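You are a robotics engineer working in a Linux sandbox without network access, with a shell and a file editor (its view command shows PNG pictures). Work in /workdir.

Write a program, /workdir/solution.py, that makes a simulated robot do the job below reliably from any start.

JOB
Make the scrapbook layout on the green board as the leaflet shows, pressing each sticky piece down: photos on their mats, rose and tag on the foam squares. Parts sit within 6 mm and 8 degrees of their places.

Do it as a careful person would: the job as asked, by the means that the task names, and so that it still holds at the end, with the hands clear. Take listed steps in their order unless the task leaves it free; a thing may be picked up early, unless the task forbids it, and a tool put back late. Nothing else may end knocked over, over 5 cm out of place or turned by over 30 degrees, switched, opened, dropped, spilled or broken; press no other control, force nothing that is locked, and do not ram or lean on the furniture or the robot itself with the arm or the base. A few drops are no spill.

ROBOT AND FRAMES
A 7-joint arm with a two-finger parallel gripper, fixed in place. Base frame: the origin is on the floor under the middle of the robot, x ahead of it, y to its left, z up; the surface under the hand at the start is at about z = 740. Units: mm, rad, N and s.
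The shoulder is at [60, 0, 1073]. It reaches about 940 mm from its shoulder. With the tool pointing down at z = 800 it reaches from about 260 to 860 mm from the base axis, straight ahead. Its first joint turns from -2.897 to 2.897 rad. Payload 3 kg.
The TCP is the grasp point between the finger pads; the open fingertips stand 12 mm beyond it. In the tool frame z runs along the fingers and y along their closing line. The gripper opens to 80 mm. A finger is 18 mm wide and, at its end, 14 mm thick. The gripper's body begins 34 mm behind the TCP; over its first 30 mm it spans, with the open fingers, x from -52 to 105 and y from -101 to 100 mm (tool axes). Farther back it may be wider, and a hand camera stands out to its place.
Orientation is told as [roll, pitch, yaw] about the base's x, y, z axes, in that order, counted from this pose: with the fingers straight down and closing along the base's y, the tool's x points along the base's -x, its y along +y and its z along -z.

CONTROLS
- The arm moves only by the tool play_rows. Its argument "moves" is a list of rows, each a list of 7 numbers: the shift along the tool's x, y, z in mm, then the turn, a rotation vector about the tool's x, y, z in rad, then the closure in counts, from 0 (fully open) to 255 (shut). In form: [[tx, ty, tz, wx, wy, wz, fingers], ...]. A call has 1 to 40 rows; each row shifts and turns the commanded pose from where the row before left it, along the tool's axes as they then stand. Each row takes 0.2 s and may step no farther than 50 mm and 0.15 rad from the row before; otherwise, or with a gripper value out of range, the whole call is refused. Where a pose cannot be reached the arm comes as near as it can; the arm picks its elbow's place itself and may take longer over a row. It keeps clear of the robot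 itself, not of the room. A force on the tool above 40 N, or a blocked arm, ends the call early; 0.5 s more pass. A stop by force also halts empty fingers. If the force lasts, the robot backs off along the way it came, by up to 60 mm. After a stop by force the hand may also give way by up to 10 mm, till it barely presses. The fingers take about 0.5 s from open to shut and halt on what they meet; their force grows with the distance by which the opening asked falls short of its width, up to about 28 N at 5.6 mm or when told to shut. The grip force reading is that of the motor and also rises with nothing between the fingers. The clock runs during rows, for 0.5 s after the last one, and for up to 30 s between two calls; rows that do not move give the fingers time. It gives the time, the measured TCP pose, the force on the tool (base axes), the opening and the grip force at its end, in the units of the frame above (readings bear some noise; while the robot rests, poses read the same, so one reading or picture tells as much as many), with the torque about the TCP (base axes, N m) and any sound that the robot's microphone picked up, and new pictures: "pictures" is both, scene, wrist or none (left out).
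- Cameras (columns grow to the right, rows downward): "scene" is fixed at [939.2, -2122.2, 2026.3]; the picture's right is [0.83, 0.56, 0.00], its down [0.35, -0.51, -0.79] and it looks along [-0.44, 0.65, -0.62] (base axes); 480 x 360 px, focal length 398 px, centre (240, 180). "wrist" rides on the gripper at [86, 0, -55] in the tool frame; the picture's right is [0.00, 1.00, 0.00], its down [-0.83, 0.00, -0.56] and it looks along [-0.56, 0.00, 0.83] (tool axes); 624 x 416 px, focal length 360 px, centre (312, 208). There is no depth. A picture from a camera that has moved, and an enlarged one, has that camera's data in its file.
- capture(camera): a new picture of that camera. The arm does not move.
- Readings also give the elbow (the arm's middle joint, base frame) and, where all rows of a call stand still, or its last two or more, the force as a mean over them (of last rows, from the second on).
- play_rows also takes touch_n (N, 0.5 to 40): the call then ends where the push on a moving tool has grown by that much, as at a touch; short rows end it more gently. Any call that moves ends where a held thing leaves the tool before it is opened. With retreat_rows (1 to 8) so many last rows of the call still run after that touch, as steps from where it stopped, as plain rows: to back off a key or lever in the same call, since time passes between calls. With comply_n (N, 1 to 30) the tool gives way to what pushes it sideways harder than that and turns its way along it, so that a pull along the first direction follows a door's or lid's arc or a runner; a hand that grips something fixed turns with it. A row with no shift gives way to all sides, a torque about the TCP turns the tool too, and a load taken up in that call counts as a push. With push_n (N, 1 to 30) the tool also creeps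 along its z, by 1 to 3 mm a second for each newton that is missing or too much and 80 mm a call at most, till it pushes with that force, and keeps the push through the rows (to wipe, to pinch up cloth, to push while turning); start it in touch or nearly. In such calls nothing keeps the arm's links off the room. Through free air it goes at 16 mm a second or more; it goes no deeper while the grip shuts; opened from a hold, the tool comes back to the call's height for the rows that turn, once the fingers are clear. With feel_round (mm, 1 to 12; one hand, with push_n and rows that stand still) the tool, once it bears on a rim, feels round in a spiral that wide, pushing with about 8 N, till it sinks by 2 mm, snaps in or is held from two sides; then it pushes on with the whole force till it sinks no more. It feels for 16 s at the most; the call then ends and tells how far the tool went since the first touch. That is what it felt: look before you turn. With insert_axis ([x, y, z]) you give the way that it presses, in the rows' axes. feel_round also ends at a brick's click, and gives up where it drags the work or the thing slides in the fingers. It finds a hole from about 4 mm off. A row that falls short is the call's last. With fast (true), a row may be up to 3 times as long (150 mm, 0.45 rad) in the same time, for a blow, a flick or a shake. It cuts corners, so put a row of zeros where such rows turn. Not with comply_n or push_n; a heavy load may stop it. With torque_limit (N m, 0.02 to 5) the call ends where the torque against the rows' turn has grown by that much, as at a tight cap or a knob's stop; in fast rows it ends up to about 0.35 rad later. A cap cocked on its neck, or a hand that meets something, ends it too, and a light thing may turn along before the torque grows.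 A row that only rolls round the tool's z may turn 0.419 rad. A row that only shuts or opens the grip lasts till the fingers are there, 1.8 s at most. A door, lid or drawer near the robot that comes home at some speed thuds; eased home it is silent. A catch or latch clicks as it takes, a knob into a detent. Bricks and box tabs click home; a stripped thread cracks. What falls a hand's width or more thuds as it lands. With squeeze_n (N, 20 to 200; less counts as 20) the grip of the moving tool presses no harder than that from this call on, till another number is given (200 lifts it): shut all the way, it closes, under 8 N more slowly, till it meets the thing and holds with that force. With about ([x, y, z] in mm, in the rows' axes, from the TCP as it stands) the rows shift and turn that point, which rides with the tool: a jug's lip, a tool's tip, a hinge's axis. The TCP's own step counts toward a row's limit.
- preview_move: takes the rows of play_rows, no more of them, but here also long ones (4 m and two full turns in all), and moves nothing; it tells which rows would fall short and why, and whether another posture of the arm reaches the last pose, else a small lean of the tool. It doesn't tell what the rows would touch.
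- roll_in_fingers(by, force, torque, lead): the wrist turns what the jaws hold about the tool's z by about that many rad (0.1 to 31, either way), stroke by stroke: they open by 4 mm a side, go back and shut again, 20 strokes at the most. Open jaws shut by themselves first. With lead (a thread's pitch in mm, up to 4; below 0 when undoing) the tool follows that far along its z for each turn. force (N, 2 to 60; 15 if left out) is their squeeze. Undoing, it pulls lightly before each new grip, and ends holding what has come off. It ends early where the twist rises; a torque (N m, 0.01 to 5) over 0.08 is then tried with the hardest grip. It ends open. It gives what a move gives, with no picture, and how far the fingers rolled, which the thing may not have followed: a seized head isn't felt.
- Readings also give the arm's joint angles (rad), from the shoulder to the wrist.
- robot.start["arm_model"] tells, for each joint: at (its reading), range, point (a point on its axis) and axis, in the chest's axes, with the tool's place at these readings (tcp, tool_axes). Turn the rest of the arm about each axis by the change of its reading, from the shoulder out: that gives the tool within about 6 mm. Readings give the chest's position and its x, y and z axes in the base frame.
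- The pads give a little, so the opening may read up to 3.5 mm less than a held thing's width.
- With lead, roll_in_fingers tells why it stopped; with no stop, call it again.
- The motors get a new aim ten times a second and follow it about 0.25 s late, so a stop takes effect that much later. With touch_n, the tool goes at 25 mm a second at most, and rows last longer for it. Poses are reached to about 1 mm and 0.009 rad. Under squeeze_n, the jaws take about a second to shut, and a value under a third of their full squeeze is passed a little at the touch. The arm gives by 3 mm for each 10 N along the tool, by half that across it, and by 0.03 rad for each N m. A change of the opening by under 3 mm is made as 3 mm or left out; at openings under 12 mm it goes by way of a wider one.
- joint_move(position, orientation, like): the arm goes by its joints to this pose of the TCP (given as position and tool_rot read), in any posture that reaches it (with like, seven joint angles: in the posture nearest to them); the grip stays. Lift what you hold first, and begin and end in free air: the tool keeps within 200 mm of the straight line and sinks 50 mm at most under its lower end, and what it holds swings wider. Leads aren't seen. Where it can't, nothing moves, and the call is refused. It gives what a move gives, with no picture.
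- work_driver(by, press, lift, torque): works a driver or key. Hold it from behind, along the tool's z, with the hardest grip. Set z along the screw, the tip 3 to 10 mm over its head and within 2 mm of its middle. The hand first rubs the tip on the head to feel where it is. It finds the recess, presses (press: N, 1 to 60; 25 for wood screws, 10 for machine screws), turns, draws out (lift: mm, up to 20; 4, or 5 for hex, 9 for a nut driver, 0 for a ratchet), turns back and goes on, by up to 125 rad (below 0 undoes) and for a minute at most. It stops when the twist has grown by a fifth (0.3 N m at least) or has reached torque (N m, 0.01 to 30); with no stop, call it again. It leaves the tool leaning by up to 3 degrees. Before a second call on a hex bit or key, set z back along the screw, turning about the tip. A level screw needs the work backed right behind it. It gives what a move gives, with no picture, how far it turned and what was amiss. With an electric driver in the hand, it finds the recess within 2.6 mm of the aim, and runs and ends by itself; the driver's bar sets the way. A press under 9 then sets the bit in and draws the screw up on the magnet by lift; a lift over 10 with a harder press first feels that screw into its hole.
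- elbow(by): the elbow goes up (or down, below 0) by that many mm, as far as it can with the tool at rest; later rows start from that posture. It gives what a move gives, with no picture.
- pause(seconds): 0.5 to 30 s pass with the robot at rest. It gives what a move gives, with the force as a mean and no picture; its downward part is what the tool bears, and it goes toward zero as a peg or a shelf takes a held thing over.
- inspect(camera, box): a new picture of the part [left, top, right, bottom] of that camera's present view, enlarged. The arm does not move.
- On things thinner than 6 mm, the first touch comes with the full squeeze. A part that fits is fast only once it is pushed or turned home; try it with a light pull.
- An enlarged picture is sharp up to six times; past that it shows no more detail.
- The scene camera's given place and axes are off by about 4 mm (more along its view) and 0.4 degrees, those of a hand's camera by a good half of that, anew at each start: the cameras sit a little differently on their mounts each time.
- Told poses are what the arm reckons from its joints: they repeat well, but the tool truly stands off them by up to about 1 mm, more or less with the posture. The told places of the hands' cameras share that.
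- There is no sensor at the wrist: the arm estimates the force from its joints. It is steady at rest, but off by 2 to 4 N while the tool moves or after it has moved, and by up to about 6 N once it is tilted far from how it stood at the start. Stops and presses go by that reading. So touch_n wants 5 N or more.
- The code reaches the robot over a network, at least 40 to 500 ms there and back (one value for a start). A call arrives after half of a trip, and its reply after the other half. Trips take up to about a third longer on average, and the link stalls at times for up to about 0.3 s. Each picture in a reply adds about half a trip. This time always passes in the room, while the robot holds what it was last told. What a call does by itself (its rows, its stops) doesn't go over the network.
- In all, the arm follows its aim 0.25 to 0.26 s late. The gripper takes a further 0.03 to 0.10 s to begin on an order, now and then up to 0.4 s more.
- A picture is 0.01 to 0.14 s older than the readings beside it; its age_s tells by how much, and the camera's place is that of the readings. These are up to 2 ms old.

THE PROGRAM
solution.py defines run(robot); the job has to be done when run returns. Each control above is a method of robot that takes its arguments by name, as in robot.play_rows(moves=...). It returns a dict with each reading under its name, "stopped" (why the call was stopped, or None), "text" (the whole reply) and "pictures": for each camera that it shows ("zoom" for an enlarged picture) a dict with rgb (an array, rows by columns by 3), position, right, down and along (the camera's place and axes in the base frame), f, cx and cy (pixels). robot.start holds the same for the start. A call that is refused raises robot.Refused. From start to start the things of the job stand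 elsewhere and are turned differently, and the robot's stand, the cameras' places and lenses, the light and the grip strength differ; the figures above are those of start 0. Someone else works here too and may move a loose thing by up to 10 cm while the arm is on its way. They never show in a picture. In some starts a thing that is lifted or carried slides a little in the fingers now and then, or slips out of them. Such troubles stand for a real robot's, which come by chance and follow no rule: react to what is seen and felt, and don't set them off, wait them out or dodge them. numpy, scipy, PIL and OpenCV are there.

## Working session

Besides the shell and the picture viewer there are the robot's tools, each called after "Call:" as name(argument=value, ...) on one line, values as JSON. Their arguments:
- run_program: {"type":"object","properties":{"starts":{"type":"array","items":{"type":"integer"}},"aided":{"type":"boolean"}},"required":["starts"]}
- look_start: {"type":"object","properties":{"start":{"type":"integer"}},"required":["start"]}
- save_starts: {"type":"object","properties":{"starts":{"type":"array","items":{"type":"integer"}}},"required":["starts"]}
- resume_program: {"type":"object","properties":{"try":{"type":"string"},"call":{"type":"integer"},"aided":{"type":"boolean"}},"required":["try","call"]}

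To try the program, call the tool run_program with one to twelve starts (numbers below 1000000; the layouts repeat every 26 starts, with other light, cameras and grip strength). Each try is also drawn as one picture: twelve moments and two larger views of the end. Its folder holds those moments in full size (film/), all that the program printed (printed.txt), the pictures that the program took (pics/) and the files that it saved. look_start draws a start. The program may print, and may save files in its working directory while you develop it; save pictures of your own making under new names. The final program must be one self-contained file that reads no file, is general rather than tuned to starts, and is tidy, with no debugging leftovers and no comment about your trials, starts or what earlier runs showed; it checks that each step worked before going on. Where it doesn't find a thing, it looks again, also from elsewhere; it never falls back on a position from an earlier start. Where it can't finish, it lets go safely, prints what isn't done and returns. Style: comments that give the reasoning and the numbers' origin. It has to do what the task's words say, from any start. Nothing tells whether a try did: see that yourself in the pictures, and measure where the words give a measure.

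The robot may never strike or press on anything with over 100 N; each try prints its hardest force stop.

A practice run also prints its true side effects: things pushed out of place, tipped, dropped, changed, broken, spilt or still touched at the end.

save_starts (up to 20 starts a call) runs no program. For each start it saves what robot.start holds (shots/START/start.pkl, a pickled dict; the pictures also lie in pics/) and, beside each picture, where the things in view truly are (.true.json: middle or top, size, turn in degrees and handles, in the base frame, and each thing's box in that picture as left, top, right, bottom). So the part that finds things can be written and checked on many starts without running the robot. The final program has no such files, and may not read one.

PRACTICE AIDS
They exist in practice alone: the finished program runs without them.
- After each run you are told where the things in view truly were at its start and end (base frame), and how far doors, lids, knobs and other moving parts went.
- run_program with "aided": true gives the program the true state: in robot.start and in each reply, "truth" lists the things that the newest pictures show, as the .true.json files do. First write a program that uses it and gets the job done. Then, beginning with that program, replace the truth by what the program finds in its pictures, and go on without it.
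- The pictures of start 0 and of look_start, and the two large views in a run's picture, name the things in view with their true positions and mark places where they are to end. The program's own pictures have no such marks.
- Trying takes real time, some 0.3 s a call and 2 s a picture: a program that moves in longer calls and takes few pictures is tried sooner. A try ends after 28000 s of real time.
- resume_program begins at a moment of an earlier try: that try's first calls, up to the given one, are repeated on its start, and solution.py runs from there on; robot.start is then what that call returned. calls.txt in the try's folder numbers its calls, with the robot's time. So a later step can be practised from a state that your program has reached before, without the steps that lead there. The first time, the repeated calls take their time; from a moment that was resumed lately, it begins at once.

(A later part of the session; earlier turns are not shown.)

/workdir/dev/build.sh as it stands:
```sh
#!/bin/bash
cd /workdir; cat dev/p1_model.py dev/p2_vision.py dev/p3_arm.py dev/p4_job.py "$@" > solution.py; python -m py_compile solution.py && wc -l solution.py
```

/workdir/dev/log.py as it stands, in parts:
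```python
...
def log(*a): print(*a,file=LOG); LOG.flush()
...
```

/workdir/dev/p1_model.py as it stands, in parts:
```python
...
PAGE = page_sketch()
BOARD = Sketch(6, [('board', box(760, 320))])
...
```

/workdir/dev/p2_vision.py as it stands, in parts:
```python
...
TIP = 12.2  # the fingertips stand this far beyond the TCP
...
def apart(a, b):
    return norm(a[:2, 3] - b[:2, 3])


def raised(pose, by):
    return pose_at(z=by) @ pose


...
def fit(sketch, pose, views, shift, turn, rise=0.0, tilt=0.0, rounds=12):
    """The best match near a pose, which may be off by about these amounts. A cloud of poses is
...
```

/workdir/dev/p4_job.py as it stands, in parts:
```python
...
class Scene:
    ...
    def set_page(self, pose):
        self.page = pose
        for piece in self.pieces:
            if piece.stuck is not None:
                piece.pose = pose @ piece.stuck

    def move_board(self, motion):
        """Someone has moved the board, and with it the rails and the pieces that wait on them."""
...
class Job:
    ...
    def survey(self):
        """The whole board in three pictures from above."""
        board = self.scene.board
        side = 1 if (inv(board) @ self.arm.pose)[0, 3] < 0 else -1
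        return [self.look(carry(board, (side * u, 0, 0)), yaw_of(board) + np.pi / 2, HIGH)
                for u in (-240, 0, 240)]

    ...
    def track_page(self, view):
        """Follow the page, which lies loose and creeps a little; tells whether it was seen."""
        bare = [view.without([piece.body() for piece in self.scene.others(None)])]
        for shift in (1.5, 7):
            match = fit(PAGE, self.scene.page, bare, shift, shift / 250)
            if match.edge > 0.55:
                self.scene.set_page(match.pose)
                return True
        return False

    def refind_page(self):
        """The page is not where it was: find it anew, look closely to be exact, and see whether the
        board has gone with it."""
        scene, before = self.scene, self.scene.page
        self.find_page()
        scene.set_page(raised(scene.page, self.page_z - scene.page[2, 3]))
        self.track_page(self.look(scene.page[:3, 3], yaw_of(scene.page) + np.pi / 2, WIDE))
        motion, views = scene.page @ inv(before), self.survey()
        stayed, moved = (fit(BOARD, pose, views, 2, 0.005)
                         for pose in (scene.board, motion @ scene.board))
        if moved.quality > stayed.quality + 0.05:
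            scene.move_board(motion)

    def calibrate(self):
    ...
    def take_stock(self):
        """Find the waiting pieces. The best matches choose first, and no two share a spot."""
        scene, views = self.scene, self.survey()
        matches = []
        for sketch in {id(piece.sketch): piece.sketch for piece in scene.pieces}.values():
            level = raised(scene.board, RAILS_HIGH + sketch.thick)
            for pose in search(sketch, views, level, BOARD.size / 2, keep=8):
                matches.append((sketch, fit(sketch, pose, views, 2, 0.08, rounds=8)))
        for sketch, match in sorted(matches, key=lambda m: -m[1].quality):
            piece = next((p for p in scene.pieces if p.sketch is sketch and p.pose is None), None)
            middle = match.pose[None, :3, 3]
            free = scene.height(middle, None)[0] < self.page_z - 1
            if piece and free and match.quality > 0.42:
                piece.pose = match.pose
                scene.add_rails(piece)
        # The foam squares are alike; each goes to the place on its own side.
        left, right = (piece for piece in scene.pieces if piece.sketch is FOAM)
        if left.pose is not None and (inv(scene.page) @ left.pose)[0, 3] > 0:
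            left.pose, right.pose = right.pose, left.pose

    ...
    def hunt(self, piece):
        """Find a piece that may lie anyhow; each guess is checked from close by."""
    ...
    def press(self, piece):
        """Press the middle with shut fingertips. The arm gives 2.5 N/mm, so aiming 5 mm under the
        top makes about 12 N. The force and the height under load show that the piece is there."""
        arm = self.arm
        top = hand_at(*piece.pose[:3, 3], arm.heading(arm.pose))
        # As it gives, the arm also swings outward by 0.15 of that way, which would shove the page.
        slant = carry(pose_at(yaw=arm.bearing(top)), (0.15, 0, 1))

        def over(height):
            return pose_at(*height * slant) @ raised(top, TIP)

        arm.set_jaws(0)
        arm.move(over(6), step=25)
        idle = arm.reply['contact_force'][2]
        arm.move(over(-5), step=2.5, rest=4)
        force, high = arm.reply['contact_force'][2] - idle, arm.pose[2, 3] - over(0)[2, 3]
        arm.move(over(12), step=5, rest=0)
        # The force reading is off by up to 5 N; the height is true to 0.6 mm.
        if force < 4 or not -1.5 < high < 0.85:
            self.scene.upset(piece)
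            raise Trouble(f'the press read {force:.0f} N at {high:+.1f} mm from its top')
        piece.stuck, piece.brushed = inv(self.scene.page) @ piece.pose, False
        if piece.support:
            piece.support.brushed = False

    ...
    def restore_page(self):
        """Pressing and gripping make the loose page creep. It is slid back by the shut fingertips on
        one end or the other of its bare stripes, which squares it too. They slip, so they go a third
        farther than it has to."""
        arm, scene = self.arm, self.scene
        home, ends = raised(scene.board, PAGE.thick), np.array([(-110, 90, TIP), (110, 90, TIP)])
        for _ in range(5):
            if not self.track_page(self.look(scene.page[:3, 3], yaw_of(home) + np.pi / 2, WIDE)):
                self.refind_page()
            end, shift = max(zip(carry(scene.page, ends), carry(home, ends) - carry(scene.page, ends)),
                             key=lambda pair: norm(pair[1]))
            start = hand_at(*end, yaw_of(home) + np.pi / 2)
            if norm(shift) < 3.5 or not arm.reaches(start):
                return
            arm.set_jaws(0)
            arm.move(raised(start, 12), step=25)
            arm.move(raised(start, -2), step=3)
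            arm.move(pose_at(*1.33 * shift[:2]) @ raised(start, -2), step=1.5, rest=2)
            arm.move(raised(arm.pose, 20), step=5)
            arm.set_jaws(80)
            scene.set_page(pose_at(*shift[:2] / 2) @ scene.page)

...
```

```bash
cd /workdir && python - <<'EOF'
import glob,re,numpy as np
rows=[]
for f in glob.glob('runs/0[2-4]*/log.txt'):
    prev=''
    L=open(f).read().split('\n')
    for i,l in enumerate(L):
        m=re.match(r'\s+page (True|False) e ([\d.]+) s ([\d.]+) \[.*?\] err \[(\S+) (\S+) (\S+)\]',l)
        if m:
            ctx='grip' if L[i-1].startswith('    grip') else 'see' if L[i-1].startswith('  see') and 'True' in L[i-1] and not L[i+1].startswith('  see') else 'other'
            rows.append((f[5:18],m[1]=='True',float(m[2]),float(m[3]),np.hypot(float(m[4]),float(m[5])),ctx))
for ctx in ('grip','see','other'):
    g=[r for r in rows if r[5]==ctx and r[4]<4]
    e=np.array([r[2] for r in g]); s=np.array([r[3] for r in g])
    print(ctx,len(g),'e pct',np.percentile(e,[0,.5,1,2,5,25,50]).round(2),'s pct',np.percentile(s,[0,1,5,50]).round(2))
    print('   low:',sorted([(r[2],r[3],round(r[4],1),r[0]) for r in g])[:8])
print('accepted but off',[(r[0],r[2],r[3],round(r[4],1),r[5]) for r in rows if r[1] and r[4]>=4])
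EOF
sed -n 72,200p runs/047_start2118/log.txt | grep -v '  page False' | cut -c1-140 | head -90
```

```text
grip 674 e pct [0.59 0.65 0.68 0.7  0.75 0.84 0.89] s pct [0.02 0.03 0.04 0.14]
   low: [(0.59, 0.17, np.float64(1.2), '029_start507/'), (0.6, 0.23, np.float64(0.7), '026_start422/'), (0.65, 0.2, np.float64(1.6), '029_start511/'), (0.65, 0.29, np.float64(1.4), '044_start807/'), (0.66, 0.03, np.float64(1.8), '030_start615/'), (0.66, 0.14, np.float64(1.1), '030_start614/'), (0.67, 0.16, np.float64(1.2), '026_start427/'), (0.68, 0.14, np.float64(1.1), '025_start203/')]
see 906 e pct [0.61 0.65 0.66 0.67 0.71 0.81 0.85] s pct [0.09 0.12 0.14 0.3 ]
   low: [(0.61, 0.42, np.float64(1.3), '044_start807/'), (0.62, 0.31, np.float64(0.2), '025_start306/'), (0.63, 0.53, np.float64(0.6), '031_start720/'), (0.64, 0.43, np.float64(0.7), '026_start425/'), (0.65, 0.32, np.float64(0.7), '047_start2117'), (0.65, 0.39, np.float64(0.7), '044_start807/'), (0.65, 0.4, np.float64(0.5), '047_start2117'), (0.66, 0.4, np.float64(1.2), '026_start424/')]
other 1067 e pct [0.   0.   0.   0.   0.   0.79 0.84] s pct [0.   0.   0.   0.22]
   low: [(0.0, 0.0, np.float64(0.1), '031_start717/'), (0.0, 0.0, np.float64(0.2), '030_start616/'), (0.0, 0.0, np.float64(0.2), '031_start717/'), (0.0, 0.0, np.float64(0.2), '031_start717/'), (0.0, 0.0, np.float64(0.2), '047_start2118'), (0.0, 0.0, np.float64(0.3), '044_start804/'), (0.0, 0.0, np.float64(0.4), '029_start512/'), (0.0, 0.0, np.float64(0.4), '030_start616/')]
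accepted but off [('047_start2115', 0.62, 0.09, np.float64(39.4), 'other'), ('029_start512/', 0.54, 0.07, np.float64(8.6), 'other'), ('047_start2119', 0.66, 0.11, np.float64(24.7), 'grip'), ('047_start2118', 0.88, 0.07, np.float64(88.0), 'other')]
  see letter A False q 0.64 c 0.73 e 0.57 s 0.47 [219.7 229.1 -3.0 3.4] err [59.0 14.2 -11.6] yaw 0.9 tilt 0/0 v [66, 67]
  see letter A False q 0.52 c 0.63 e 0.43 s 1.49 [298.3 130.6 8.5 14.6] err [137.1 -84.4 -0.1] yaw 12.1 tilt 18/0 v [69, 70]
  see letter A False q 0.49 c 0.58 e 0.41 s 0.39 [-132.9 219.1 -3.0 179.5] no truth v [75, 76]
  see letter A False q 0.52 c 0.63 e 0.42 s 1.49 [298.4 130.8 8.5 13.7] err [137.2 -84.1 -0.0] yaw 11.3 tilt 18/0 v [78, 79]
  see letter A False q 0.55 c 0.65 e 0.47 s 0.23 [237.3 231.2 -3.0 9.6] err [76.6 16.3 -11.6] yaw 7.1 tilt 0/0 v [81, 82]
letter R
  see letter R False q 0.25 c 0.50 e 0.13 s 1.00 [363.4 18.8 10.0 3.2] err [63.9 -111.9 1.4] yaw 0.7 tilt 0/0 v [84]
  HUNT letter R
  see letter R False q 0.20 c 0.52 e 0.08 s 2.00 [367.3 15.4 3.0 0.4] err [67.9 -115.4 -5.6] yaw -2.1 tilt 0/0 v [87, 88]
    page True e 0.88 s 0.07 [-27.8 3.6 1.5 1.9] err [6.4 -87.8 0.6] yaw -0.6 tilt 0/0
  see letter R True q 0.86 c 0.92 e 0.81 s 2.00 [299.5 130.5 9.2 2.5] err [0.1 -0.3 0.6] yaw 0.0 tilt 1/0 v [92, 93]
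  pick (1, 0) bite 4.5+0.0 w 42.0 open 54.0 tight False lean 0.01 [] t 347.4
    grip e 0.79 gap 41.0 slid [-0.6 -1.1 0.0 0.4 0.0] err [-0.7 -0.9 0.7] yaw 0.4 tilt 0/1 v 95
page [480.1 100.2 748.5] -89.9 tint [-0.06  0.01  0.02] t 371.2
    page True e 0.73 s 0.50 [-34.5 91.4 1.5 2.6] err [0.7 0.1 0.6] yaw 0.1 tilt 0/0
  REFOUND board err [-28.4 4.2 0.0 1.9]
  HUNT letter R
    page True e 0.75 s 0.36 [-27.8 3.7 1.5 1.8] err [0.7 0.2 0.6] yaw 0.0 tilt 0/0
  see letter R True q 0.82 c 0.81 e 0.83 s 2.00 [58.9 -42.2 7.2 2.4] err [-0.0 -0.6 0.6] yaw 0.6 tilt 8/7 v [104, 105]
  pick (0, 9) bite 4.1+0.0 w 33.0 open 45.0 tight True lean 0.00 [] t 387.9
    grip e 0.82 gap 31.6 slid [-0.3 -0.9 0.0 -0.0 0.0] err [0.2 -1.2 0.6] yaw 0.1 tilt 0/0 v 107
    page True e 0.76 s 0.22 [-28.0 3.3 1.5 2.0] err [0.5 -0.2 0.6] yaw 0.2 tilt 0/0
  see letter R True q 0.85 c 0.83 e 0.87 s 1.00 [53.4 49.2 4.5 1.6] err [0.3 0.0 0.9] yaw -0.2 tilt 0/0 v [109]
    page True e 0.86 s 0.31 [-27.9 3.7 1.5 2.0] err [0.6 0.1 0.6] yaw 0.2 tilt 0/0
  press miss [1.1 0.4] t 405.8
    F [-0.6 -0.8 9.9] d [-0.4 0.6 -1.2]
letter K
  see letter K True q 0.79 c 0.75 e 0.83 s 1.00 [236.9 126.2 10.0 1.9] err [0.1 -0.7 1.4] yaw 0.1 tilt 0/0 v [111]
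  HUNT letter K
    page True e 0.88 s 0.05 [-26.6 4.2 1.5 2.1] err [0.9 0.6 0.6] yaw 0.3 tilt 0/0
  see letter K True q 0.86 c 0.88 e 0.83 s 1.75 [236.3 127.1 8.5 2.0] err [-0.4 0.1 -0.1] yaw 0.2 tilt 0/0 v [114, 115]
  pick (1, 0) bite 4.5+0.0 w 42.0 open 54.0 tight False lean 0.00 [] t 420.7
    grip e 0.78 gap 41.0 slid [-1.1 0.3 0.0 -0.2 0.0] err [-1.2 0.0 -0.6] yaw 0.0 tilt 0/0 v 117
    page True e 0.84 s 0.19 [-28.3 3.4 1.5 2.1] err [-0.8 -0.1 0.6] yaw 0.3 tilt 0/0
  see letter K True q 0.84 c 0.87 e 0.82 s 1.00 [96.2 50.8 4.5 2.2] err [0.1 0.3 0.9] yaw -0.6 tilt 0/0 v [119]
    page True e 0.77 s 0.31 [-27.8 3.8 1.5 2.0] err [-0.4 0.2 0.6] yaw 0.2 tilt 0/0
  press miss [1.0 0.2] t 436.1
    F [-2.3 -0.1 10.4] d [-0.5 -0.0 -1.3]
left foam square
  see left foam square False q 0.19 c 0.46 e 0.37 s 1.00 [-220.7 -17.4 12.0 1.4] err [21.3 0.8 1.4] yaw -0.4 tilt 0/0 v [121]
  HUNT left foam square
    page True e 0.86 s 0.13 [-28.6 4.1 1.5 2.3] err [-1.1 0.5 0.6] yaw 0.5 tilt 0/0
  see left foam square True q 0.71 c 0.81 e 0.94 s 1.80 [-242.1 -18.1 10.5 0.9] err [-0.0 0.0 -0.1] yaw -0.9 tilt 4/0 v [124, 125]
  pick (1, 0) bite 4.5+0.0 w 38.0 open 50.0 tight False lean 0.00 [] t 451.4
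    grip e 0.41 gap 26.5 slid [0.0 0.0 0.0 -0.0 0.0] err [-0.5 0.3 -0.1] yaw 0.5 tilt 0/4 v 127
    page True e 0.79 s 0.15 [-28.2 3.9 1.5 2.0] err [-0.7 0.4 0.6] yaw 0.2 tilt 0/0
  see left foam square True q 0.71 c 0.93 e 0.62 s 1.00 [-77.7 -14.3 6.5 1.3] err [0.3 -0.3 0.9] yaw -0.5 tilt 0/0 v [129]
    page True e 0.90 s 0.21 [-27.9 4.0 1.5 2.0] err [-0.4 0.4 0.6] yaw 0.2 tilt 0/0
  press miss [0.6 0.7] t 470.4
    F [2.6 -0.9 10.9] d [0.1 0.7 -1.0]
right foam square
  see right foam square True q 0.78 c 0.86 e 0.94 s 1.00 [191.9 -104.5 12.0 2.0] err [0.9 0.1 1.4] yaw 0.2 tilt 0/0 v [131]
  HUNT right foam square
    page True e 0.77 s 0.08 [-26.2 2.3 1.5 1.9] err [1.3 -1.3 0.6] yaw 0.1 tilt 0/0
  see right foam square True q 0.83 c 0.90 e 0.95 s 1.83 [191.2 -104.2 11.3 1.0] err [0.3 0.5 0.7] yaw -0.8 tilt 3/0 v [134, 135]
  pick (0, 0) bite 4.5+0.0 w 38.0 open 50.0 tight False lean 0.04 [] t 486.1
    grip e 0.26 gap 26.5 slid [0.0 0.0 0.0 -0.0 0.0] err [1.4 -2.5 -0.3] yaw 0.1 tilt 0/1 v 137
    page True e 0.95 s 0.06 [-27.7 4.0 1.5 1.9] err [-0.2 0.4 0.6] yaw 0.1 tilt 0/0
  see right foam square True q 0.59 c 0.78 e 0.72 s 1.00 [65.8 -17.1 6.5 1.7] err [-0.4 -0.6 0.9] yaw -0.1 tilt 0/0 v [139]
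    page True e 0.82 s 0.22 [-27.6 3.7 1.5 2.0] err [-0.2 0.1 0.6] yaw 0.2 tilt 0/0
  press miss [2.4 0.3] t 504.3
    F [0.9 -0.5 12.3] d [0.1 0.5 -0.9]
tag
  see tag True q 0.89 c 0.84 e 0.94 s 0.93 [300.4 -76.5 9.0 1.9] err [0.2 -0.4 0.9] yaw 0.1 tilt 0/0 v [141]
  HUNT tag
  see tag True q 0.92 c 0.90 e 0.94 s 1.80 [299.9 -75.8 7.8 1.8] err [-0.3 0.4 -0.3] yaw 0.0 tilt 1/0 v [144, 145]
  pick (0, -9) bite 4.0+0.0 w 44.0 open 56.0 tight False lean 0.00 [] t 519.1
    grip e 0.84 gap 42.9 slid [0.8 1.1 0.0 0.1 0.0] err [0.2 1.6 -0.6] yaw 0.8 tilt 0/1 v 147
    page True e 0.93 s 0.04 [-27.4 3.9 1.5 1.9] err [0.1 0.3 0.6] yaw 0.1 tilt 0/0
  see tag True q 0.88 c 0.92 e 0.85 s 1.00 [66.6 -19.5 8.5 1.3] err [-0.7 -0.1 1.4] yaw -0.5 tilt 0/0 v [149]
    page True e 0.85 s 0.20 [-27.6 3.7 1.5 2.0] err [-0.1 0.1 0.6] yaw 0.3 tilt 0/0
  press miss [1.6 0.8] t 537.9
    F [-2.3 -2.6 11.7] d [-0.6 0.5 -1.2]
rose
  see rose True q 0.81 c 0.81 e 0.80 s 0.90 [-243.9 -108.6 9.0 2.7] err [0.2 -0.3 0.9] yaw 0.9 tilt 0/0 v [151]
  HUNT rose
    page True e 0.88 s 0.06 [-28.3 4.3 1.5 1.9] err [-0.8 0.8 0.6] yaw 0.1 tilt 0/0
  see rose True q 0.80 c 0.78 e 0.82 s 1.89 [-244.0 -108.6 9.0 2.0] err [0.1 -0.3 0.9] yaw 0.2 tilt 0/0 v [154, 155]
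  pick (1, 0) bite 4.0+0.0 w 56.4 open 68.4 tight False lean 0.00 [] t 553.5
    grip e 0.66 gap 55.8 slid [-0.2 -0.7 0.0 0.8 0.0] err [-0.4 -0.4 0.9] yaw 0.7 tilt 0/0 v 157
    page True e 0.85 s 0.08 [-28.1 3.8 1.5 1.8] err [-0.6 0.3 0.6] yaw 0.0 tilt 0/0
  see rose True q 0.75 c 0.81 e 0.69 s 1.00 [-77.6 -13.6 8.5 2.1] err [0.4 0.4 1.4] yaw 1.3 tilt 0/0 v [159]
    page True e 0.86 s 0.18 [-27.8 4.0 1.5 1.9] err [-0.4 0.4 0.6] yaw 0.1 tilt 0/0
  press miss [0.2 0.2] t 571.9
    F [0.7 -2.9 11.8] d [-0.5 0.4 -1.5]
  TROUBLE press the press read 13 N at -1.5 mm from its top
  HUNT rose
    page True e 0.85 s 0.23 [-27.9 4.3 1.5 2.1] err [-0.5 0.7 0.6] yaw 0.3 tilt 0/0
  see rose True q 0.74 c 0.78 e 0.69 s 2.00 [-77.8 -13.4 8.5 1.6] err [0.2 -0.4 1.4] yaw 0.8 tilt 0/0 v [162, 163]
  pick (1, -9) bite 4.0+0.0 w 56.0 open 68.0 tight False lean 0.00 [] t 586.6
```

```bash
cd /workdir && python - <<'EOF'
import glob,re,numpy as np,collections
D=collections.defaultdict(list); per=collections.defaultdict(list); bad=[]
for f in sorted(glob.glob('runs/0[2-4]*/log.txt')):
    L=open(f).read().split('\n'); name=None
    for i,l in enumerate(L):
        m=re.match(r'  see (.*?) (True|False)',l)
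        if m: name=m[1]
        m=re.match(r'\s+F \[(\S+) (\S+) (\S+)\] d \[(\S+) (\S+) (\S+)\]',l)
        if m:
            z=float(m[6]); D[name].append((z,float(m[3]))); per[f[5:-8]].append(z)
            if 'TROUBLE' in L[i+1]: bad.append((f[5:-8],name,L[i+1].strip()))
for k,v in D.items():
    v=np.array(v); print('%-18s n %d z'%(k,len(v)),np.percentile(v[:,0],[0,2,10,50,90,98,100]).round(1),'F',np.percentile(v[:,1],[0,2,50,100]).round(1))
print(sorted((round(np.median(v),1),k) for k,v in per.items())[:6], sorted((round(np.median(v),1),k) for k,v in per.items())[-4:])
for b in bad: print(b)
EOF
head -3 runs/047_start2118/log.txt | cut -c1-200; grep -E ' F \[' runs/047_start2118/log.txt
```

```text
red mat            n 54 z [-0.8 -0.7 -0.5 -0.3 -0.1 -0.1  0.1] F [ 7.4  8.4 12.7 18.8]
grey mat           n 58 z [-0.7 -0.6 -0.4 -0.3 -0.1  0.1  0.1] F [ 8.7  8.9 12.3 15.8]
azalea photo       n 71 z [-1.2 -1.  -0.7 -0.5 -0.3 -0.2 -0.2] F [ 7.1  7.8 11.  16.2]
leaf sprig         n 71 z [-0.7 -0.7 -0.5 -0.2 -0.1  0.   0.1] F [ 6.8  8.9 12.7 17. ]
letter P           n 54 z [-0.6 -0.6 -0.4 -0.2  0.   0.1  0.1] F [ 6.6  7.8 10.6 13.9]
letter A           n 55 z [-1.2 -0.8 -0.5 -0.2 -0.1  0.   0.2] F [ 7.7  7.8 10.6 15.1]
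letter R           n 58 z [-1.2 -0.7 -0.4 -0.2  0.   0.2  0.2] F [ 7.7  7.9 10.9 15.6]
letter K           n 55 z [-1.3 -0.8 -0.5 -0.3  0.   0.1  0.1] F [ 7.1  7.1 11.3 15.5]
left foam square   n 55 z [-1.  -0.6 -0.4 -0.1  0.1  0.2  0.3] F [ 8.4  8.9 11.5 15.4]
right foam square  n 57 z [-0.9 -0.7 -0.4 -0.2  0.   0.3  0.3] F [ 8.1  8.6 12.1 18.7]
tag                n 59 z [-1.2 -0.8 -0.5 -0.2 -0.1  0.   0. ] F [ 7.8  8.  11.8 16.9]
rose               n 50 z [-1.5 -0.6 -0.4 -0.2 -0.1  1.2  1.4] F [ 6.7  8.  11.7 15.2]
lake photo         n 81 z [-0.9 -0.9 -0.8 -0.5 -0.3 -0.1  1.3] F [ 7.6  8.3 12.1 19.8]
[(np.float64(-1.0), '047_start2118'), (np.float64(-0.7), '023_start203'), (np.float64(-0.7), '028_start203'), (np.float64(-0.6), '027_start203'), (np.float64(-0.6), '047_start2117'), (np.float64(-0.5), '026_start418')] [(np.float64(-0.1), '026_start424'), (np.float64(-0.1), '030_start512'), (np.float64(-0.1), '044_start804'), (np.float64(-0.1), '044_start807')]
('030_start613', 'rose', 'TROUBLE press the press read 15 N at +1.2 mm from its top')
('031_start718', 'rose', 'TROUBLE press the press read 14 N at +1.4 mm from its top')
('031_start722', 'lake photo', 'TROUBLE press the press read 16 N at +1.3 mm from its top')
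('047_start2118', 'rose', 'TROUBLE press the press read 13 N at -1.5 mm from its top')
page [480.4 100.7 745.6] -89.8 tint [0.21 0.01 0.01] t 2.1
cal z 748.4 [0.3 -0.1 -2.7] err [-0.9 0.7 0.6] yaw 0.1 tilt 0/0
stock [('red mat', '[-324.0 -14.6 9.0 -0.2]'), ('grey mat', '[-329.1 90.7 9.0 0.1]'), ('lake photo', '[-324.9 -109.3 9.0 0.1]'), ('azalea photo', '[-224.7 90.3 9.0 0.1]'), ('leaf sprig', '[240.4 -20.1
    F [1.0 -0.0 12.7] d [0.6 0.3 -0.5]
    F [1.5 -0.3 10.2] d [-0.4 0.7 -0.2]
    F [0.1 -0.5 13.8] d [0.4 -0.0 -0.8]
    F [1.0 -1.2 11.0] d [-0.1 0.3 -0.5]
    F [0.9 -0.6 12.1] d [0.1 0.7 -0.5]
    F [1.0 -1.7 9.1] d [-0.5 1.1 -0.2]
    F [-0.6 -0.8 9.9] d [-0.4 0.6 -1.2]
    F [-2.3 -0.1 10.4] d [-0.5 -0.0 -1.3]
    F [2.6 -0.9 10.9] d [0.1 0.7 -1.0]
    F [0.9 -0.5 12.3] d [0.1 0.5 -0.9]
    F [-2.3 -2.6 11.7] d [-0.6 0.5 -1.2]
    F [0.7 -2.9 11.8] d [-0.5 0.4 -1.5]
    F [0.1 0.2 7.4] d [0.6 1.0 -1.2]
    F [0.1 -3.6 8.8] d [0.6 0.9 -1.2]
```

```bash
cd /workdir && python - <<'EOF'
def sub(path, old, new):
    s = open(path).read()
    assert s.count(old) == 1, (path, old, s.count(old))
    open(path, 'w').write(s.replace(old, new))
p4='dev/p4_job.py'
sub(p4, '''        # The force reading is off by up to 5 N; the height is true to 0.6 mm.
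        if force < 4 or not -1.5 < high < 0.85:
''', '''        # The force reading is off by up to 5 N and the height by up to 1 mm. A stray piece
        # underneath would add 2 mm, a missing foam square take away 5.
        if force < 4 or not -3 < high < 1:
''')
sub(p4, '''        """Follow the page, which lies loose and creeps a little; tells whether it was seen."""
''', '''        """Follow the page, which lies loose and creeps a little; tells whether it was seen. Its
        stripes and scallops repeat, so a jump is believed only with a fifth of it in view."""
''')
sub(p4, '''            if match.edge > 0.55:
                self.scene.set_page(match.pose)
''', '''            if match.edge > 0.55 and (match.seen > 0.2 or apart(match.pose, self.scene.page) < 5):
                self.scene.set_page(match.pose)
''')
sub(p4, '''        """The page is not where it was: find it anew, look closely to be exact, and see whether the
        board has gone with it."""
        scene, before = self.scene, self.scene.page
''', '''        """Find the page anew, look closely to be exact, and see whether the board has gone with it."""
        scene = self.scene
''')
sub(p4, '''        motion, views = scene.page @ inv(before), self.survey()
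        stayed, moved = (fit(BOARD, pose, views, 2, 0.005)
                         for pose in (scene.board, motion @ scene.board))
        if moved.quality > stayed.quality + 0.05:
            scene.move_board(motion)
''', '''        views = self.survey()
        stayed, moved = (fit(BOARD, pose, views, 3, 0.01)
                         for pose in (scene.board, raised(scene.page, -PAGE.thick)))
        if moved.quality > stayed.quality + 0.05:
            scene.move_board(moved.pose @ inv(scene.board))
''')
sub(p4, '''                piece.pose = match.pose
                return view
        return self.hunt(piece)
''', '''                piece.pose = match.pose
                return view
            if not laid:  # someone has moved it, and maybe the whole board
                self.refind_page()
        return self.hunt(piece)
''')
sub(p4, '''        home, ends = raised(scene.board, PAGE.thick), np.array([(-110, 90, TIP), (110, 90, TIP)])
        for _ in range(5):
''', '''        if apart(scene.page, scene.board) > 10:  # more than creep: is the board still where it was?
            self.refind_page()
        home, ends = raised(scene.board, PAGE.thick), np.array([(-110, 90, TIP), (110, 90, TIP)])
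        for _ in range(5):
''')
EOF
dev/build.sh dev/log.py dev/x6.py
```

```text
1502 solution.py
```

Call:
run_program(starts=[2120,2121,2122,2123,2124,2125,2126,2127], aided=true)

```text
start 2120: the program ran to its end; ended at 530 s after 330 calls; force stops 0; side effects: none; picture: runs/048_start2120/film.png
truly, at the start (base frame, mm): grey photo mat middle [134.0, 742.0, 754.0], turned -45.0 degrees; azalea photo middle [209.0, 668.0, 754.0], turned -45.0 degrees; red photo mat middle [64.0, 665.0, 754.0], turned -45.0 degrees; lake photo middle [-4.0, 598.0, 754.0], turned -45.0 degrees; large foam square middle [141.0, 587.0, 755.0], turned -45.0 degrees; large foam square middle [375.0, 212.0, 755.0], turned -45.0 degrees; chipboard rose middle [74.0, 527.0, 754.0], turned -45.0 degrees; journaling tag middle [470.0, 152.0, 754.0], turned -45.0 degrees; leaf sprig middle [460.0, 262.0, 754.0], turned -45.0 degrees; letter p tile middle [622.0, 290.0, 754.0], turned -45.0 degrees; letter a tile middle [527.0, 385.0, 754.0], turned -45.0 degrees; letter r tile middle [559.0, 226.0, 754.0], turned -45.0 degrees; letter k tile middle [575.0, 337.0, 754.0], turned -45.0 degrees; facing page middle [304.0, 445.0, 747.0], turned -45.0 degrees; green project board middle [304.0, 445.0, 746.0], turned -45.0 degrees
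truly, at the end (base frame, mm): grey photo mat middle [276.0, 412.0, 748.0], turned -45.0 degrees; azalea photo middle [276.0, 411.0, 750.0], turned -44.0 degrees; red photo mat middle [314.0, 321.0, 748.0], turned -45.0 degrees; lake photo middle [313.0, 322.0, 750.0], turned -45.0 degrees; chipboard rose middle [259.0, 471.0, 753.0], turned -45.0 degrees; journaling tag middle [351.0, 360.0, 753.0], turned -44.0 degrees; leaf sprig middle [199.0, 430.0, 748.0], turned -46.0 degrees; letter p tile middle [332.0, 481.0, 749.0], turned -45.0 degrees; letter a tile middle [362.0, 450.0, 749.0], turned -46.0 degrees; letter r tile middle [393.0, 419.0, 749.0], turned -44.0 degrees; letter k tile middle [423.0, 389.0, 749.0], turned -45.0 degrees; facing page middle [304.0, 447.0, 747.0], turned -45.0 degrees; green project board middle [304.0, 446.0, 746.0], turned -45.0 degrees; scrapbook layout leaflet middle [568.0, 661.0, 873.0], turned -32.0 degrees
Setback with the leaf sprig: stopped in row 14: the held thing left the tool; the commanded pose is now the measured one.
All pieces are pressed down on their places.

start 2121: the program ran to its end; ended at 439 s after 294 calls; force stops 0; side effects: none; picture: runs/048_start2121/film.png
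truly, at the start (base frame, mm): grey photo mat middle [134.0, 742.0, 754.0], turned -45.0 degrees; azalea photo middle [209.0, 668.0, 754.0], turned -45.0 degrees; red photo mat middle [64.0, 665.0, 754.0], turned -45.0 degrees; lake photo middle [-4.0, 598.0, 754.0], turned -45.0 degrees; large foam square middle [141.0, 587.0, 755.0], turned -45.0 degrees; large foam square middle [375.0, 212.0, 755.0], turned -45.0 degrees; chipboard rose middle [74.0, 527.0, 754.0], turned -45.0 degrees; journaling tag middle [470.0, 152.0, 754.0], turned -45.0 degrees; leaf sprig middle [460.0, 262.0, 754.0], turned -45.0 degrees; letter p tile middle [622.0, 290.0, 754.0], turned -45.0 degrees; letter a tile middle [527.0, 385.0, 754.0], turned -45.0 degrees; letter r tile middle [559.0, 226.0, 754.0], turned -45.0 degrees; letter k tile middle [575.0, 337.0, 754.0], turned -45.0 degrees; facing page middle [304.0, 445.0, 747.0], turned -45.0 degrees; green project board middle [304.0, 445.0, 746.0], turned -45.0 degrees
truly, at the end (base frame, mm): grey photo mat middle [277.0, 413.0, 748.0], turned -45.0 degrees; azalea photo middle [275.0, 412.0, 750.0], turned -45.0 degrees; red photo mat middle [314.0, 323.0, 748.0], turned -44.0 degrees; lake photo middle [314.0, 322.0, 750.0], turned -45.0 degrees; chipboard rose middle [258.0, 470.0, 753.0], turned -45.0 degrees; journaling tag middle [352.0, 361.0, 753.0], turned -45.0 degrees; leaf sprig middle [200.0, 430.0, 748.0], turned -45.0 degrees; letter p tile middle [332.0, 480.0, 749.0], turned -44.0 degrees; letter a tile middle [363.0, 450.0, 749.0], turned -46.0 degrees; letter r tile middle [392.0, 420.0, 749.0], turned -45.0 degrees; letter k tile middle [424.0, 389.0, 749.0], turned -46.0 degrees; facing page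 middle [305.0, 447.0, 747.0], turned -45.0 degrees; green project board middle [304.0, 446.0, 746.0], turned -45.0 degrees; scrapbook layout leaflet middle [453.0, 711.0, 873.0], turned -48.0 degrees
All pieces are pressed down on their places.

start 2122: the program ran to its end; ended at 451 s after 302 calls; force stops 0; side effects: none; picture: runs/048_start2122/film.png
truly, at the start (base frame, mm): grey photo mat middle [240.0, 778.0, 754.0], turned -45.0 degrees; azalea photo middle [315.0, 704.0, 754.0], turned -45.0 degrees; red photo mat middle [170.0, 700.0, 754.0], turned -45.0 degrees; large foam square middle [481.0, 247.0, 755.0], turned -45.0 degrees; journaling tag middle [576.0, 187.0, 754.0], turned -45.0 degrees; leaf sprig middle [566.0, 297.0, 754.0], turned -45.0 degrees; letter p tile middle [728.0, 325.0, 754.0], turned -45.0 degrees; letter a tile middle [633.0, 421.0, 754.0], turned -45.0 degrees; letter r tile middle [665.0, 262.0, 754.0], turned -45.0 degrees; letter k tile middle [681.0, 373.0, 754.0], turned -45.0 degrees; facing page middle [410.0, 481.0, 747.0], turned -45.0 degrees; green project board middle [410.0, 481.0, 746.0], turned -45.0 degrees
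truly, at the end (base frame, mm): grey photo mat middle [384.0, 447.0, 748.0], turned -45.0 degrees; azalea photo middle [382.0, 447.0, 750.0], turned -45.0 degrees; red photo mat middle [419.0, 358.0, 748.0], turned -45.0 degrees; lake photo middle [419.0, 358.0, 750.0], turned -45.0 degrees; chipboard rose middle [366.0, 506.0, 753.0], turned -45.0 degrees; journaling tag middle [459.0, 397.0, 753.0], turned -45.0 degrees; leaf sprig middle [307.0, 465.0, 748.0], turned -45.0 degrees; letter p tile middle [439.0, 516.0, 749.0], turned -45.0 degrees; letter a tile middle [469.0, 486.0, 749.0], turned -46.0 degrees; letter r tile middle [498.0, 456.0, 749.0], turned -45.0 degrees; letter k tile middle [530.0, 425.0, 749.0], turned -45.0 degrees; facing page middle [411.0, 483.0, 747.0], turned -45.0 degrees; green project board middle [410.0, 481.0, 746.0], turned -45.0 degrees; scrapbook layout leaflet middle [663.0, 669.0, 873.0], turned -47.0 degrees
All pieces are pressed down on their places.

start 2123: the program ran to its end; ended at 512 s after 312 calls; force stops 0; side effects: none; picture: runs/048_start2123/film.png
truly, at the start (base frame, mm): grey photo mat middle [240.0, 778.0, 754.0], turned -45.0 degrees; azalea photo middle [315.0, 704.0, 754.0], turned -45.0 degrees; red photo mat middle [170.0, 700.0, 754.0], turned -45.0 degrees; large foam square middle [481.0, 247.0, 755.0], turned -45.0 degrees; journaling tag middle [576.0, 187.0, 754.0], turned -45.0 degrees; leaf sprig middle [566.0, 297.0, 754.0], turned -45.0 degrees; letter p tile middle [728.0, 325.0, 754.0], turned -45.0 degrees; letter a tile middle [633.0, 421.0, 754.0], turned -45.0 degrees; letter r tile middle [665.0, 262.0, 754.0], turned -45.0 degrees; letter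 k tile middle [681.0, 373.0, 754.0], turned -45.0 degrees; facing page middle [410.0, 481.0, 747.0], turned -45.0 degrees; green project board middle [410.0, 481.0, 746.0], turned -45.0 degrees; scrapbook layout leaflet middle [674.0, 662.0, 873.0], turned -47.0 degrees
truly, at the end (base frame, mm): grey photo mat middle [382.0, 446.0, 748.0], turned -45.0 degrees; azalea photo middle [382.0, 446.0, 750.0], turned -45.0 degrees; red photo mat middle [418.0, 357.0, 748.0], turned -45.0 degrees; lake photo middle [419.0, 357.0, 750.0], turned -44.0 degrees; chipboard rose middle [364.0, 506.0, 753.0], turned -44.0 degrees; journaling tag middle [459.0, 396.0, 753.0], turned -45.0 degrees; leaf sprig middle [306.0, 464.0, 748.0], turned -45.0 degrees; letter p tile middle [438.0, 515.0, 749.0], turned -44.0 degrees; letter a tile middle [468.0, 484.0, 749.0], turned -46.0 degrees; letter r tile middle [497.0, 454.0, 749.0], turned -44.0 degrees; letter k tile middle [529.0, 423.0, 749.0], turned -46.0 degrees; facing page middle [410.0, 481.0, 747.0], turned -45.0 degrees; green project board middle [410.0, 481.0, 746.0], turned -45.0 degrees; scrapbook layout leaflet middle [674.0, 662.0, 873.0], turned -47.0 degrees
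All pieces are pressed down on their places.

start 2124: the program ran to its end; ended at 428 s after 307 calls; force stops 0; side effects: none; picture: runs/048_start2124/film.png
truly, at the start (base frame, mm): grey photo mat middle [240.0, 778.0, 754.0], turned -45.0 degrees; azalea photo middle [315.0, 704.0, 754.0], turned -45.0 degrees; red photo mat middle [170.0, 700.0, 754.0], turned -45.0 degrees; lake photo middle [103.0, 633.0, 754.0], turned -45.0 degrees; large foam square middle [247.0, 622.0, 755.0], turned -45.0 degrees; large foam square middle [481.0, 247.0, 755.0], turned -45.0 degrees; journaling tag middle [576.0, 187.0, 754.0], turned -45.0 degrees; leaf sprig middle [566.0, 297.0, 754.0], turned -45.0 degrees; letter p tile middle [728.0, 325.0, 754.0], turned -45.0 degrees; letter a tile middle [633.0, 421.0, 754.0], turned -45.0 degrees; letter r tile middle [665.0, 262.0, 754.0], turned -45.0 degrees; letter k tile middle [681.0, 373.0, 754.0], turned -45.0 degrees; facing page middle [410.0, 481.0, 747.0], turned -45.0 degrees; green project board middle [410.0, 481.0, 746.0], turned -45.0 degrees
truly, at the end (base frame, mm): grey photo mat middle [384.0, 447.0, 748.0], turned -45.0 degrees; azalea photo middle [384.0, 447.0, 750.0], turned -45.0 degrees; red photo mat middle [420.0, 358.0, 748.0], turned -45.0 degrees; lake photo middle [420.0, 358.0, 750.0], turned -45.0 degrees; chipboard rose middle [366.0, 506.0, 753.0], turned -45.0 degrees; journaling tag middle [460.0, 396.0, 753.0], turned -45.0 degrees; leaf sprig middle [307.0, 465.0, 748.0], turned -46.0 degrees; letter p tile middle [440.0, 516.0, 749.0], turned -44.0 degrees; letter a tile middle [469.0, 485.0, 749.0], turned -44.0 degrees; letter r tile middle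 [499.0, 455.0, 749.0], turned -46.0 degrees; letter k tile middle [531.0, 424.0, 749.0], turned -45.0 degrees; facing page middle [411.0, 482.0, 747.0], turned -45.0 degrees; green project board middle [410.0, 481.0, 746.0], turned -45.0 degrees; scrapbook layout leaflet middle [624.0, 706.0, 873.0], turned -37.0 degrees
All pieces are pressed down on their places.

start 2125: the program ran to its end; ended at 476 s after 339 calls; force stops 0; side effects: none; picture: runs/048_start2125/film.png
truly, at the start (base frame, mm): grey photo mat middle [670.0, 530.0, 754.0], turned -90.0 degrees; azalea photo middle [670.0, 425.0, 754.0], turned -90.0 degrees; red photo mat middle [565.0, 525.0, 754.0], turned -90.0 degrees; lake photo middle [470.0, 525.0, 754.0], turned -90.0 degrees; large foam square middle [565.0, 415.0, 755.0], turned -90.0 degrees; large foam square middle [465.0, -15.0, 755.0], turned -90.0 degrees; chipboard rose middle [475.0, 420.0, 754.0], turned -90.0 degrees; journaling tag middle [490.0, -125.0, 754.0], turned -90.0 degrees; leaf sprig middle [560.0, -40.0, 754.0], turned -90.0 degrees; letter p tile middle [695.0, -135.0, 754.0], turned -90.0 degrees; letter a tile middle [695.0, 0.0, 754.0], turned -90.0 degrees; letter r tile middle [605.0, -135.0, 754.0], turned -90.0 degrees; letter k tile middle [695.0, -68.0, 754.0], turned -90.0 degrees; facing page middle [580.0, 200.0, 747.0], turned -90.0 degrees; green project board middle [580.0, 200.0, 746.0], turned -90.0 degrees
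truly, at the end (base frame, mm): grey photo mat middle [536.0, 196.0, 748.0], turned -90.0 degrees; azalea photo middle [536.0, 196.0, 750.0], turned -90.0 degrees; red photo mat middle [499.0, 107.0, 748.0], turned -90.0 degrees; lake photo middle [499.0, 107.0, 750.0], turned -90.0 degrees; chipboard rose middle [566.0, 250.0, 753.0], turned -90.0 degrees; journaling tag middle [555.0, 106.0, 753.0], turned -90.0 degrees; leaf sprig middle [495.0, 263.0, 748.0], turned -91.0 degrees; letter p tile middle [624.0, 205.0, 749.0], turned -92.0 degrees; letter a tile middle [623.0, 163.0, 749.0], turned -90.0 degrees; letter r tile middle [623.0, 120.0, 749.0], turned -89.0 degrees; letter k tile middle [624.0, 76.0, 749.0], turned -90.0 degrees; facing page middle [581.0, 202.0, 747.0], turned -90.0 degrees; green project board middle [580.0, 200.0, 746.0], turned -90.0 degrees; scrapbook layout leaflet middle [913.0, 261.0, 873.0], turned -79.0 degrees
Setback with the letter A: the fingers did not keep hold of it.
All pieces are pressed down on their places.

start 2126: the program ran to its end; ended at 786 s after 515 calls; force stops 0; side effects: none; picture: runs/048_start2126/film.png
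truly, at the start (base frame, mm): grey photo mat middle [134.0, 813.0, 754.0], turned -45.0 degrees; azalea photo middle [209.0, 739.0, 754.0], turned -45.0 degrees; red photo mat middle [64.0, 735.0, 754.0], turned -45.0 degrees; lake photo middle [-4.0, 668.0, 754.0], turned -45.0 degrees; large foam square middle [141.0, 658.0, 755.0], turned -45.0 degrees; large foam square middle [375.0, 283.0, 755.0], turned -45.0 degrees; journaling tag middle [470.0, 223.0, 754.0], turned -45.0 degrees; leaf sprig middle [460.0, 332.0, 754.0], turned -45.0 degrees; letter p tile middle [622.0, 361.0, 754.0], turned -45.0 degrees; letter a tile middle [527.0, 456.0, 754.0], turned -45.0 degrees; letter r tile middle [559.0, 297.0, 754.0], turned -45.0 degrees; letter k tile middle [575.0, 408.0, 754.0], turned -45.0 degrees; facing page middle [304.0, 516.0, 747.0], turned -45.0 degrees; green project board middle [304.0, 516.0, 746.0], turned -45.0 degrees
truly, at the end (base frame, mm): grey photo mat middle [265.0, 482.0, 748.0], turned -45.0 degrees; azalea photo middle [273.0, 476.0, 750.0], turned -43.0 degrees; red photo mat middle [312.0, 393.0, 748.0], turned -46.0 degrees; lake photo middle [312.0, 392.0, 750.0], turned -45.0 degrees; large foam square middle [256.0, 543.0, 750.0], turned -45.0 degrees; chipboard rose middle [258.0, 542.0, 753.0], turned -45.0 degrees; journaling tag middle [351.0, 432.0, 753.0], turned -46.0 degrees; leaf sprig middle [200.0, 501.0, 748.0], turned -46.0 degrees; letter p tile middle [331.0, 552.0, 749.0], turned -45.0 degrees; letter a tile middle [361.0, 520.0, 749.0], turned -46.0 degrees; letter r tile middle [392.0, 490.0, 749.0], turned -46.0 degrees; letter k tile middle [422.0, 460.0, 749.0], turned -46.0 degrees; facing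 page middle [304.0, 518.0, 747.0], turned -45.0 degrees; green project board middle [304.0, 516.0, 746.0], turned -45.0 degrees; scrapbook layout leaflet middle [523.0, 752.0, 873.0], turned -34.0 degrees
Setback with the rose: the fingers did not get down beside it.
Setback with the rose: the fingers did not keep hold of it.
Setback with the rose: the piece under it came along.
Setback with the rose: the fingers did not keep hold of it.
Setback with the rose: stopped in row 5: the force on the tool changed by as much as was asked; the commanded pose now lies on the row's line, as far along as the tool got.
Not done: grey mat (not seen on its place in the last look), azalea photo (not seen on its place in the last look)

start 2127: the program ran to its end; ended at 447 s after 295 calls; force stops 0; side effects: none; picture: runs/048_start2127/film.png
truly, at the start (base frame, mm): grey photo mat middle [570.0, 480.0, 754.0], turned -90.0 degrees; azalea photo middle [570.0, 375.0, 754.0], turned -90.0 degrees; red photo mat middle [465.0, 475.0, 754.0], turned -90.0 degrees; lake photo middle [370.0, 475.0, 754.0], turned -90.0 degrees; large foam square middle [465.0, 365.0, 755.0], turned -90.0 degrees; large foam square middle [365.0, -65.0, 755.0], turned -90.0 degrees; chipboard rose middle [375.0, 370.0, 754.0], turned -90.0 degrees; journaling tag middle [390.0, -175.0, 754.0], turned -90.0 degrees; leaf sprig middle [460.0, -90.0, 754.0], turned -90.0 degrees; letter p tile middle [595.0, -185.0, 754.0], turned -90.0 degrees; letter a tile middle [595.0, -50.0, 754.0], turned -90.0 degrees; letter r tile middle [505.0, -185.0, 754.0], turned -90.0 degrees; letter k tile middle [595.0, -118.0, 754.0], turned -90.0 degrees; facing page middle [480.0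, 150.0, 747.0], turned -90.0 degrees; green project board middle [480.0, 150.0, 746.0], turned -90.0 degrees
truly, at the end (base frame, mm): grey photo mat middle [436.0, 147.0, 748.0], turned -89.0 degrees; azalea photo middle [436.0, 147.0, 750.0], turned -90.0 degrees; red photo mat middle [399.0, 56.0, 748.0], turned -90.0 degrees; lake photo middle [399.0, 56.0, 750.0], turned -90.0 degrees; chipboard rose middle [465.0, 201.0, 753.0], turned -90.0 degrees; journaling tag middle [457.0, 57.0, 753.0], turned -89.0 degrees; leaf sprig middle [396.0, 212.0, 748.0], turned -91.0 degrees; letter p tile middle [524.0, 154.0, 749.0], turned -90.0 degrees; letter a tile middle [524.0, 112.0, 749.0], turned -90.0 degrees; letter r tile middle [524.0, 71.0, 749.0], turned -90.0 degrees; letter k tile middle [524.0, 26.0, 749.0], turned -90.0 degrees; facing page middle [481.0, 151.0, 747.0], turned -90.0 degrees; green project board middle [480.0, 150.0, 746.0], turned -90.0 degrees; scrapbook layout leaflet middle [787.0, 274.0, 873.0], turned -83.0 degrees
All pieces are pressed down on their places.
```

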